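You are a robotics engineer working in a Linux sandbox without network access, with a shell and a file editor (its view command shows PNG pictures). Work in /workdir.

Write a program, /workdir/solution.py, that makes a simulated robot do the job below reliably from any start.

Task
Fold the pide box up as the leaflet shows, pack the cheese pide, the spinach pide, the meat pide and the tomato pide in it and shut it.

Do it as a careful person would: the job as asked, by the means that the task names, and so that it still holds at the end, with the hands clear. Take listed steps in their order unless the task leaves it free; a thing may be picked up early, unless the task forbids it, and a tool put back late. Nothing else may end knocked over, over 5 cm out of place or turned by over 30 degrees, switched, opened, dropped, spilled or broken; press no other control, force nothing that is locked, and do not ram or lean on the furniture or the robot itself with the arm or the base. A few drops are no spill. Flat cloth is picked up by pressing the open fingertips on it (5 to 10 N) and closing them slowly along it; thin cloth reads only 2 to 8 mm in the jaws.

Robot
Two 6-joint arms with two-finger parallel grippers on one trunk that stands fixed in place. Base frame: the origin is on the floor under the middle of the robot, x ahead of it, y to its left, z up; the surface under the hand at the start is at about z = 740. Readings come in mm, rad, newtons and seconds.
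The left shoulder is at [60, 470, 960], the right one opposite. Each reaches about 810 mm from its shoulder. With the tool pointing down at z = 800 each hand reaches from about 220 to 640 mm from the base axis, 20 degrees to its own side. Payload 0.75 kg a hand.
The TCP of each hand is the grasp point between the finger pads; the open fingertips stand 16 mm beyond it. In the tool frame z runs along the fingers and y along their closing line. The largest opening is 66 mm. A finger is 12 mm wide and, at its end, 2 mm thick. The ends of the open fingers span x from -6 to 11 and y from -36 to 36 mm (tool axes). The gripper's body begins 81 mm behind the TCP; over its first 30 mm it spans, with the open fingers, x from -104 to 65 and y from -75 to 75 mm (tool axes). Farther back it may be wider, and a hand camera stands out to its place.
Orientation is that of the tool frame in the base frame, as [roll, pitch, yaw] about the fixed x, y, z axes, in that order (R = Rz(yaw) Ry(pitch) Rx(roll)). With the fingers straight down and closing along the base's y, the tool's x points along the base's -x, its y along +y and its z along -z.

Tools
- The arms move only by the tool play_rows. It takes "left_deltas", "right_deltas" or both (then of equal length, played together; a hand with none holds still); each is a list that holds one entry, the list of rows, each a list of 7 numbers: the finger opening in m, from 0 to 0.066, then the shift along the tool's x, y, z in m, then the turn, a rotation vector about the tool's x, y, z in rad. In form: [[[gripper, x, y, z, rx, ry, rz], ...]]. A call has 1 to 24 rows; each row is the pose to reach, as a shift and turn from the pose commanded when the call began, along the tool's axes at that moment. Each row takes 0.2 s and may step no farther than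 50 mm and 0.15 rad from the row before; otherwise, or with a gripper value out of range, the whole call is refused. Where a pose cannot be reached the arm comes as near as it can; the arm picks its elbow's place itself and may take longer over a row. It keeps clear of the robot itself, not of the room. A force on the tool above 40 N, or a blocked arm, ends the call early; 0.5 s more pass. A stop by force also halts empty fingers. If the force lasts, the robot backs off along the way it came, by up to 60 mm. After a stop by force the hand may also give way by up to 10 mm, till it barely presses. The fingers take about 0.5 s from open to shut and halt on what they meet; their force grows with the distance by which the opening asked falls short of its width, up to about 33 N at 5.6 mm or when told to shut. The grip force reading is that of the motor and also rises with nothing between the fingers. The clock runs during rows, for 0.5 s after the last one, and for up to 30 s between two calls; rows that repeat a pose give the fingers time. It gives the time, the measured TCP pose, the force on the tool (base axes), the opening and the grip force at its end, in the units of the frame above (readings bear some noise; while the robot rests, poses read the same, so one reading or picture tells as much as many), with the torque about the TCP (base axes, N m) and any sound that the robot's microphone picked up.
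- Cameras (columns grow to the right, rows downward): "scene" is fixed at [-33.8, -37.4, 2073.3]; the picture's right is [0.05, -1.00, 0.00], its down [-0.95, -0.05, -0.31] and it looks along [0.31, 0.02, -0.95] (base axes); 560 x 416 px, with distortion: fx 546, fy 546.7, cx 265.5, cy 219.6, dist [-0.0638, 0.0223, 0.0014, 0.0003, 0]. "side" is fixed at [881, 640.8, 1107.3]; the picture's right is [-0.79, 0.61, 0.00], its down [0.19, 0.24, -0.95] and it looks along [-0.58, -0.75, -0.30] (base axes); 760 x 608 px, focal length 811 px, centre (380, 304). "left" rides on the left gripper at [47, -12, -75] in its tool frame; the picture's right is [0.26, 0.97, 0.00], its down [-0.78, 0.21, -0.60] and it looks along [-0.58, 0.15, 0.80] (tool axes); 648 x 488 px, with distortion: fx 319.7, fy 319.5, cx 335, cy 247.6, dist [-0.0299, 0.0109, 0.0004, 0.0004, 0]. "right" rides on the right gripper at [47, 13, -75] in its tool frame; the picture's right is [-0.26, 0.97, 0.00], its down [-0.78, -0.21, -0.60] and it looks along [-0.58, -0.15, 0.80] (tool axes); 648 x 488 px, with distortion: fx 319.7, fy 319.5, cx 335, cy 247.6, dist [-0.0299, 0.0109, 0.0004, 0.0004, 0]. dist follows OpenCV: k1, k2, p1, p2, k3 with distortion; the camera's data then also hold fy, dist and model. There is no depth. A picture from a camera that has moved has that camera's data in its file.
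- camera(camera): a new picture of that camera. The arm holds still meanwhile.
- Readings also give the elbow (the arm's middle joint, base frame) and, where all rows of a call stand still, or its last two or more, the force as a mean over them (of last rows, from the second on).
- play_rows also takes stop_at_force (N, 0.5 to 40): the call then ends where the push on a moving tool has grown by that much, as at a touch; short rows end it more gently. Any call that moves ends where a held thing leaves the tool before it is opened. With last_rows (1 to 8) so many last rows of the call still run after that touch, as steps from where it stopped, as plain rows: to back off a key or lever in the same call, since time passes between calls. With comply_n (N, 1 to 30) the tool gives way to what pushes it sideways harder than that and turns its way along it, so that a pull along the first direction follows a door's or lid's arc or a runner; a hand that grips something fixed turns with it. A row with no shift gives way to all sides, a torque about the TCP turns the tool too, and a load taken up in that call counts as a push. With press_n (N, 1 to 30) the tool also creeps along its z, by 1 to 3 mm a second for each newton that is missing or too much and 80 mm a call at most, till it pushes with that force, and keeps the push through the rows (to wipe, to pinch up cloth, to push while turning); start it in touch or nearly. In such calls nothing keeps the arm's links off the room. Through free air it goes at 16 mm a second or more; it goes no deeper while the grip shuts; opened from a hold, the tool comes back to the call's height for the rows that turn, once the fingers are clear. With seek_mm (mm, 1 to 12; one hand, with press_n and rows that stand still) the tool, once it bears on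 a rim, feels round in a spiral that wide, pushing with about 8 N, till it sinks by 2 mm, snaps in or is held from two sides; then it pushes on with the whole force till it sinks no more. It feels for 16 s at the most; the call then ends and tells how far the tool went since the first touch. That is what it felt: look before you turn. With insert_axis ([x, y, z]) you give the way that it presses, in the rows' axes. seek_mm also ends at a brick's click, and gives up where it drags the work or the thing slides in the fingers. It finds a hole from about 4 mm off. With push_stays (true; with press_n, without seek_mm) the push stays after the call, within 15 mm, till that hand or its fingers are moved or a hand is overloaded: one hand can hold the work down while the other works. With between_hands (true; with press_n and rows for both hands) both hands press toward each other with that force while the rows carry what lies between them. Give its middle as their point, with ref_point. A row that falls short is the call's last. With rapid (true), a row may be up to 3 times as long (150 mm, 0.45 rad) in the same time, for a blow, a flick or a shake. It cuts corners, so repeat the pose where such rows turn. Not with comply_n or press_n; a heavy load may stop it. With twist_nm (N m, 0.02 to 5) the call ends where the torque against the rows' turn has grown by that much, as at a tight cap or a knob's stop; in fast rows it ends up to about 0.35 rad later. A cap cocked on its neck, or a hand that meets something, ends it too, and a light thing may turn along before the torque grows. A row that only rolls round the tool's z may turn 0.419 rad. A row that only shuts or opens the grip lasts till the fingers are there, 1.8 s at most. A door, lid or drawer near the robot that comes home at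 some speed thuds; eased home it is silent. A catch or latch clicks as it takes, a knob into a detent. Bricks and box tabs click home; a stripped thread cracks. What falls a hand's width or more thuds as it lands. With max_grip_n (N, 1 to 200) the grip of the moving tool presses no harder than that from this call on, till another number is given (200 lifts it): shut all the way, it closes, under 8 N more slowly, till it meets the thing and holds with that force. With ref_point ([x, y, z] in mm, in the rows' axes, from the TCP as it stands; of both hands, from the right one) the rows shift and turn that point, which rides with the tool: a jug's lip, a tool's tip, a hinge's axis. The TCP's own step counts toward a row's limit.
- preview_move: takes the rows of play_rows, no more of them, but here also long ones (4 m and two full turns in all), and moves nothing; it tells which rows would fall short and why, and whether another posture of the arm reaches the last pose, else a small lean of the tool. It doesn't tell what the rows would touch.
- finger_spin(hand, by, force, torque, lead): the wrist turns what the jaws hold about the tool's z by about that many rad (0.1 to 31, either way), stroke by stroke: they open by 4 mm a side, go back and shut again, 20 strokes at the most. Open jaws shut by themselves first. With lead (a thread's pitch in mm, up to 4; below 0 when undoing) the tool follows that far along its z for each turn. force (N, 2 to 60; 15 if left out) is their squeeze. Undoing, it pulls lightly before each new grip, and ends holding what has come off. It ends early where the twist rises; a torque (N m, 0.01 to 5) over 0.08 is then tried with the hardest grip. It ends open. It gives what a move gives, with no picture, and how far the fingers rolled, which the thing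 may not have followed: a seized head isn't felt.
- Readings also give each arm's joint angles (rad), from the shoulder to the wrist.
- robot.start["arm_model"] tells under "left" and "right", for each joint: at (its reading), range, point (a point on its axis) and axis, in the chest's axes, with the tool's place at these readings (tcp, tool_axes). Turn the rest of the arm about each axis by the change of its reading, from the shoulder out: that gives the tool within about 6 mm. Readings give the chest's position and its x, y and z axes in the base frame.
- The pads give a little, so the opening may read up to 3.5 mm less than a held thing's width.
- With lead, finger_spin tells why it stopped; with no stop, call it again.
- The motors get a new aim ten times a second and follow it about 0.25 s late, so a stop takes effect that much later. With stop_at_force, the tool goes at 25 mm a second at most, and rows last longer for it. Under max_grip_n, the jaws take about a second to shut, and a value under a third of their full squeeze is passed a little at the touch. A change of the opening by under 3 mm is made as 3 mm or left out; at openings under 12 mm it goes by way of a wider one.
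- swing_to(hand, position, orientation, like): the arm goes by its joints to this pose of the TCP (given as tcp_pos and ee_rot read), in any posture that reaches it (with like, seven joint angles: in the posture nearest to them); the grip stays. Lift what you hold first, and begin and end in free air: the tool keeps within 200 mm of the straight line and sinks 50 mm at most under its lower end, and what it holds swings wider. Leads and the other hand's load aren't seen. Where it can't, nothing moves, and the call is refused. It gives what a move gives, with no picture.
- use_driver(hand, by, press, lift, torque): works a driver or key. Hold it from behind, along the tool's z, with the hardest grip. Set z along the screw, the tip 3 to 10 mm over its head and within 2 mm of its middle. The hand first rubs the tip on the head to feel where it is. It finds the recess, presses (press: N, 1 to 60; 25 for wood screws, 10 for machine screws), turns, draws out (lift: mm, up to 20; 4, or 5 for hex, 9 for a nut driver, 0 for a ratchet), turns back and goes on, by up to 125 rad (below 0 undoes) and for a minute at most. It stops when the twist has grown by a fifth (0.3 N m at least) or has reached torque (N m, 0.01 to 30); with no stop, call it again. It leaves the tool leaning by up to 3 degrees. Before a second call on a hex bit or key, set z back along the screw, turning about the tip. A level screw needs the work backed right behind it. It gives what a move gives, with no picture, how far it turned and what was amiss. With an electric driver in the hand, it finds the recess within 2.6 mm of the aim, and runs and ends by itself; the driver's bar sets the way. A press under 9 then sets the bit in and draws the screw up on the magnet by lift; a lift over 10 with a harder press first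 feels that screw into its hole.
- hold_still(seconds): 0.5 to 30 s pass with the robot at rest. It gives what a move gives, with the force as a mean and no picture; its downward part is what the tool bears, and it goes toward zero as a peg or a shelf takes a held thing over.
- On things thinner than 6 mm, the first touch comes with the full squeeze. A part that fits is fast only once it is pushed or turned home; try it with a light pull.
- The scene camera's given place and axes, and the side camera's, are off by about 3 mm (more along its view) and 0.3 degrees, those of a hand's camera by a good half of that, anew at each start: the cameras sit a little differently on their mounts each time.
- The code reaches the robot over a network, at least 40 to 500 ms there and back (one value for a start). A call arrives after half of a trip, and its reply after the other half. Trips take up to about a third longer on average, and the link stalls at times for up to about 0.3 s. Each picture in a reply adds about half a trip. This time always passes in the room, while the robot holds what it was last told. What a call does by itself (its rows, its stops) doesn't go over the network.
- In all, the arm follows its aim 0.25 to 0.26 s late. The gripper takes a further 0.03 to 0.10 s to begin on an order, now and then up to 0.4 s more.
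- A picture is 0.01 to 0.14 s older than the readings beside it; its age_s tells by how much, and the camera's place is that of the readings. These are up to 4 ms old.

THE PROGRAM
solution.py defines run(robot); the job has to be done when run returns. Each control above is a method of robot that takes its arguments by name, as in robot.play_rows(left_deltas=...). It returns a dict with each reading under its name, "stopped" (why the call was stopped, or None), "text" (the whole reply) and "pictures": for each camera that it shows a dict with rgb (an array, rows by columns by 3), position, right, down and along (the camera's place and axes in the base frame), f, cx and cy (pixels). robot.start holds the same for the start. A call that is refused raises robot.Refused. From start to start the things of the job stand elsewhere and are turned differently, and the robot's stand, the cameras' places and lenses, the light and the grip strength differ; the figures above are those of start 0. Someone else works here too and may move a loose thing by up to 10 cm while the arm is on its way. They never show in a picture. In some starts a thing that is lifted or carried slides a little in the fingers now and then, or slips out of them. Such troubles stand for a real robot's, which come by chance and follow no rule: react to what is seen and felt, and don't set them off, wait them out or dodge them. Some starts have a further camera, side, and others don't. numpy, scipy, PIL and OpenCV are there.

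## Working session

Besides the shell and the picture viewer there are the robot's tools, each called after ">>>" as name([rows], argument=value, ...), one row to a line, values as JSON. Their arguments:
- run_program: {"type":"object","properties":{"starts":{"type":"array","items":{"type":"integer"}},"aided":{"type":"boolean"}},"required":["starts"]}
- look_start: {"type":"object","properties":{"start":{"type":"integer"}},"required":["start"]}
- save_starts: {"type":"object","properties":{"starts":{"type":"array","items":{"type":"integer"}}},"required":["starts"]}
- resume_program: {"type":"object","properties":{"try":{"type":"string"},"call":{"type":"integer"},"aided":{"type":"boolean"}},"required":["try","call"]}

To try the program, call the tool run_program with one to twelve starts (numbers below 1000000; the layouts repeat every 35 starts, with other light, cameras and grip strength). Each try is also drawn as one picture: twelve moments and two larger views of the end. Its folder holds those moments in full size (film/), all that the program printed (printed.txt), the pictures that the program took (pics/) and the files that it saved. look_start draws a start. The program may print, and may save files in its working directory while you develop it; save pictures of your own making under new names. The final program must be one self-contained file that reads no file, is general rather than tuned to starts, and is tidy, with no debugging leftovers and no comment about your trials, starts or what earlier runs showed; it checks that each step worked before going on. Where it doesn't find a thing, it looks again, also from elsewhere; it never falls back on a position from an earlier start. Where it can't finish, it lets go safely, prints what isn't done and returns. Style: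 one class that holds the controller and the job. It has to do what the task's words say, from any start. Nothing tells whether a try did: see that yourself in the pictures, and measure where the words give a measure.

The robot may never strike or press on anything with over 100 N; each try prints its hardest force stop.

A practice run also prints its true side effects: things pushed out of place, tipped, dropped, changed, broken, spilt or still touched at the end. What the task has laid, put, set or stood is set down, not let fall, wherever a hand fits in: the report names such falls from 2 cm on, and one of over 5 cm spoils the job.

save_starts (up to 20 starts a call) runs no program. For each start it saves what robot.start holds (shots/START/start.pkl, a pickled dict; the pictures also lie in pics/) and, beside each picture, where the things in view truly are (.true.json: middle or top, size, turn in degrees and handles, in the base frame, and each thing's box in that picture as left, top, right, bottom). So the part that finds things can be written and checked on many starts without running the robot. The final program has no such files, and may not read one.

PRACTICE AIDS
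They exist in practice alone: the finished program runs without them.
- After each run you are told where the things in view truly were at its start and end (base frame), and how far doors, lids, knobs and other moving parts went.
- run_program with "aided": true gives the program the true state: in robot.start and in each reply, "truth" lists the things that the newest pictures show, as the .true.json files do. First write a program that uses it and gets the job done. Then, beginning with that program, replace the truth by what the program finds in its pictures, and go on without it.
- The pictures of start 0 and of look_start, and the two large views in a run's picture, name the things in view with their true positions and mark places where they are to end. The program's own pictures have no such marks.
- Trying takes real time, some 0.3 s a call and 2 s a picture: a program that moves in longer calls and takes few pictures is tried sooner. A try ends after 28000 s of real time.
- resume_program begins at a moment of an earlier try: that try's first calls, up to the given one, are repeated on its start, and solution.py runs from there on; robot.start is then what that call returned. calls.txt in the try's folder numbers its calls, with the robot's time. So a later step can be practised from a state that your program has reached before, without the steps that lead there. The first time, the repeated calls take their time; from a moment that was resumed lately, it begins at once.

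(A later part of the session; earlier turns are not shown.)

```bash
cd /workdir && ls runs/089_start155/film | tail -4; python - <<'E'
import cv2,numpy as np
ims=[]
for s in (140,143,146,149,152,155,158,161,164,167):
    im=cv2.imread(f'runs/089_start{s}/film.png'); ims.append(im)
print(ims[0].shape)
E
cmp solution.py dev2/final_089.py && cmp solution.py runs/089_start167/solution.py && echo same; grep -nE '#dev|open\(|pickle|truth|import |^class |^def run|start [0-9]|trial' solution.py | cut -c1-140; grep -c '#' solution.py; grep -n 'print(' solution.py | cut -c1-160
```

```text
08_867s.png
09_908s.png
10_971s.png
11_1022s.png
(1000, 1280, 3)
same
7:import re
8:from collections import namedtuple
9:from contextlib import suppress
11:import cv2
12:import numpy as np
13:from scipy.ndimage import map_coordinates
14:from scipy.spatial.transform import Rotation
370:class PidePacker:
1579:            def predict(trial):
1580:                return (outline(trial) * normal).sum(1)
1672:            def predict(trial):
1673:                shifts, turns = self.panel_frames(trial)
1675:                return (project(picture, self.view(picture, trial), points) * normal[seen]).sum(1)
1737:def run(robot):
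17
395:        print('Not done: ' + '; '.join(name for name, *_ in plan) if plan else 'The box is folded, packed and shut.')
405:                print(f'Could not {name}: {trouble}')
```

View /workdir/runs/089_start146/film.png

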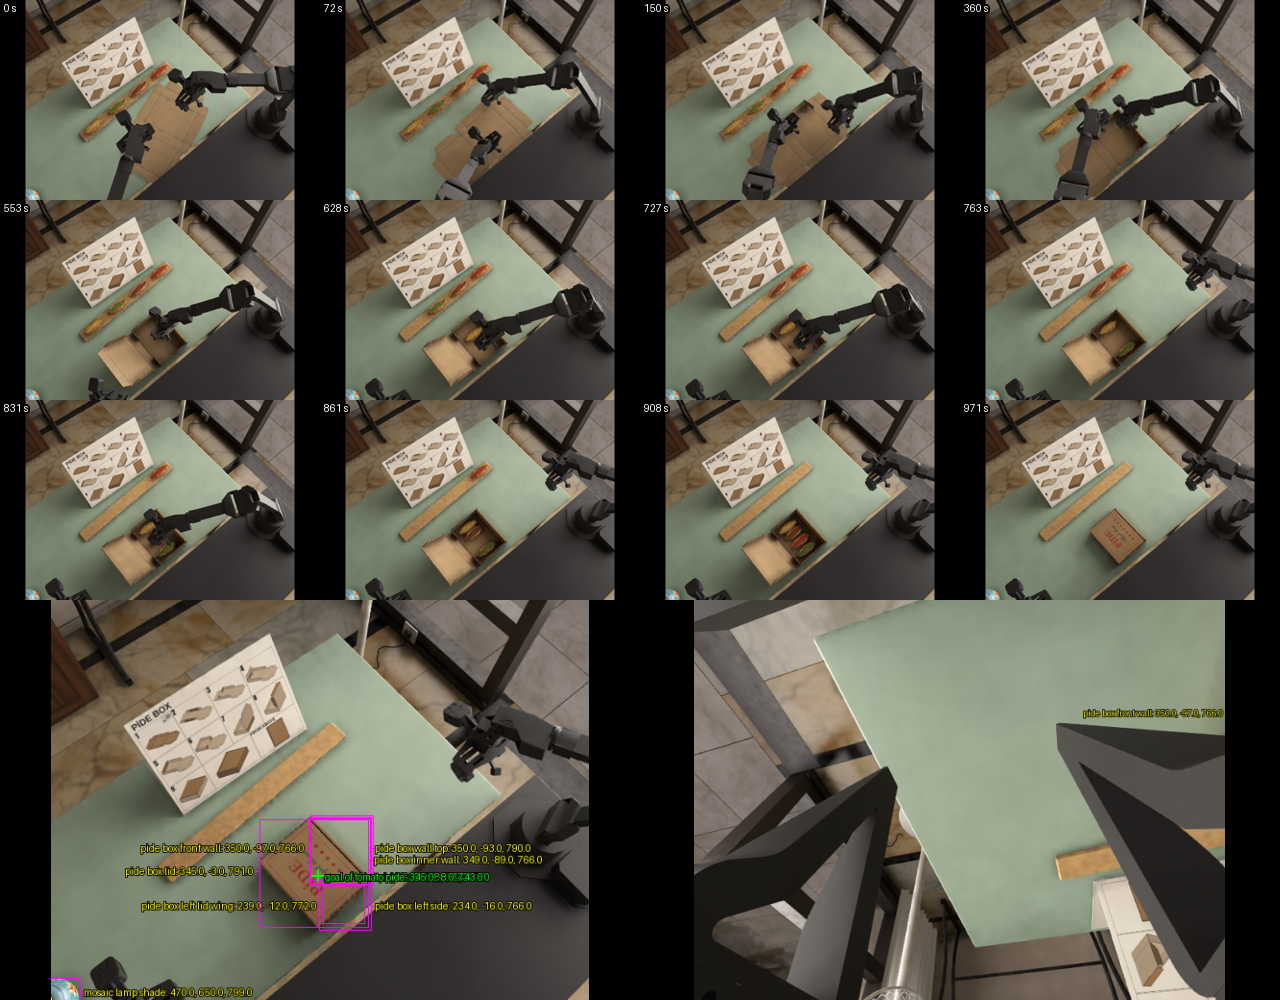

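View /workdir/runs/089_start155/film.png

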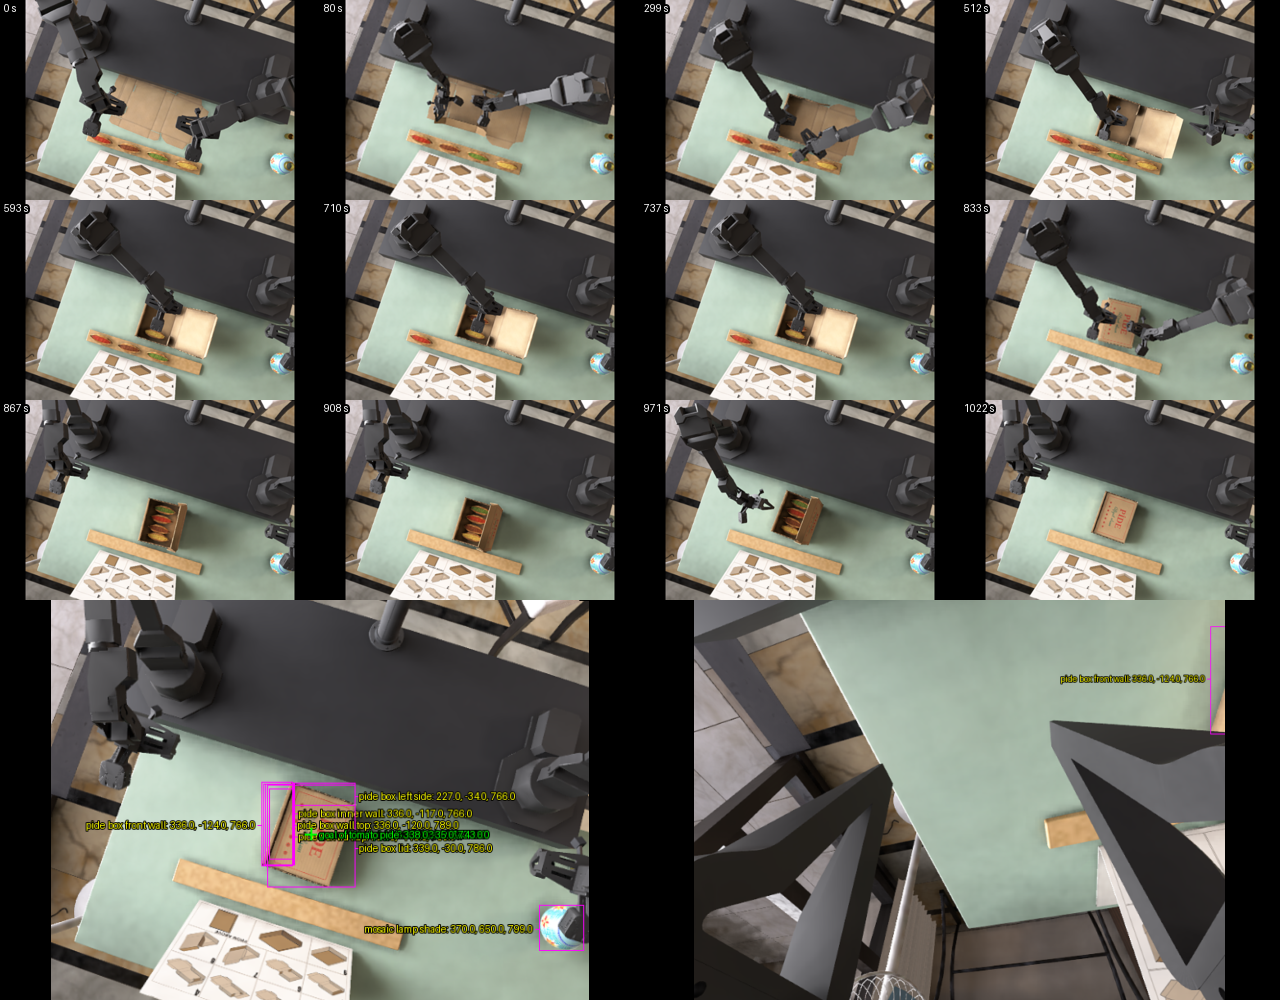

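```bash
cd /workdir && python - <<'E'
import cv2,glob,numpy as np
ims=[]
for s in (140,143,146,149,152,155,158,161,164,167,98,18):
    im=cv2.resize(cv2.imread(sorted(glob.glob(f'runs/089_start{s}/film/*s.png'))[-1]),(420,312))
    cv2.putText(im,str(s),(6,26),0,0.9,(0,255,255),2); ims.append(im)
cv2.imwrite('dev2/ends_089.png',np.vstack([np.hstack(ims[i:i+4]) for i in (0,4,8)]))
E
```

```text
(no output)
```

View /workdir/dev2/ends_089.png

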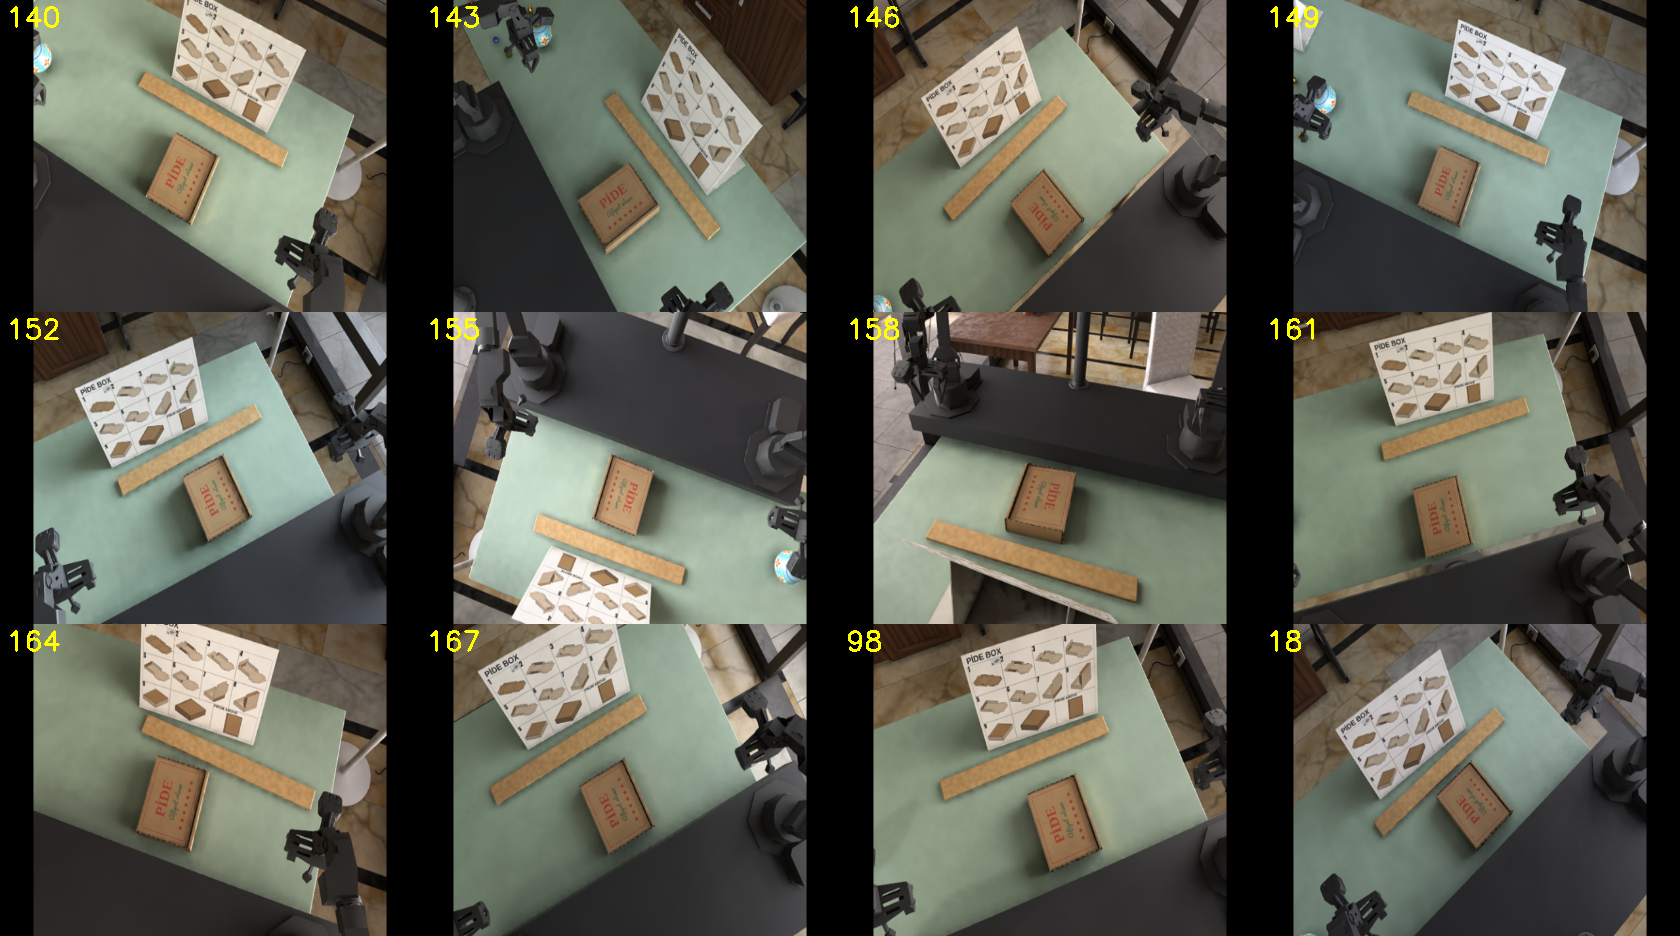

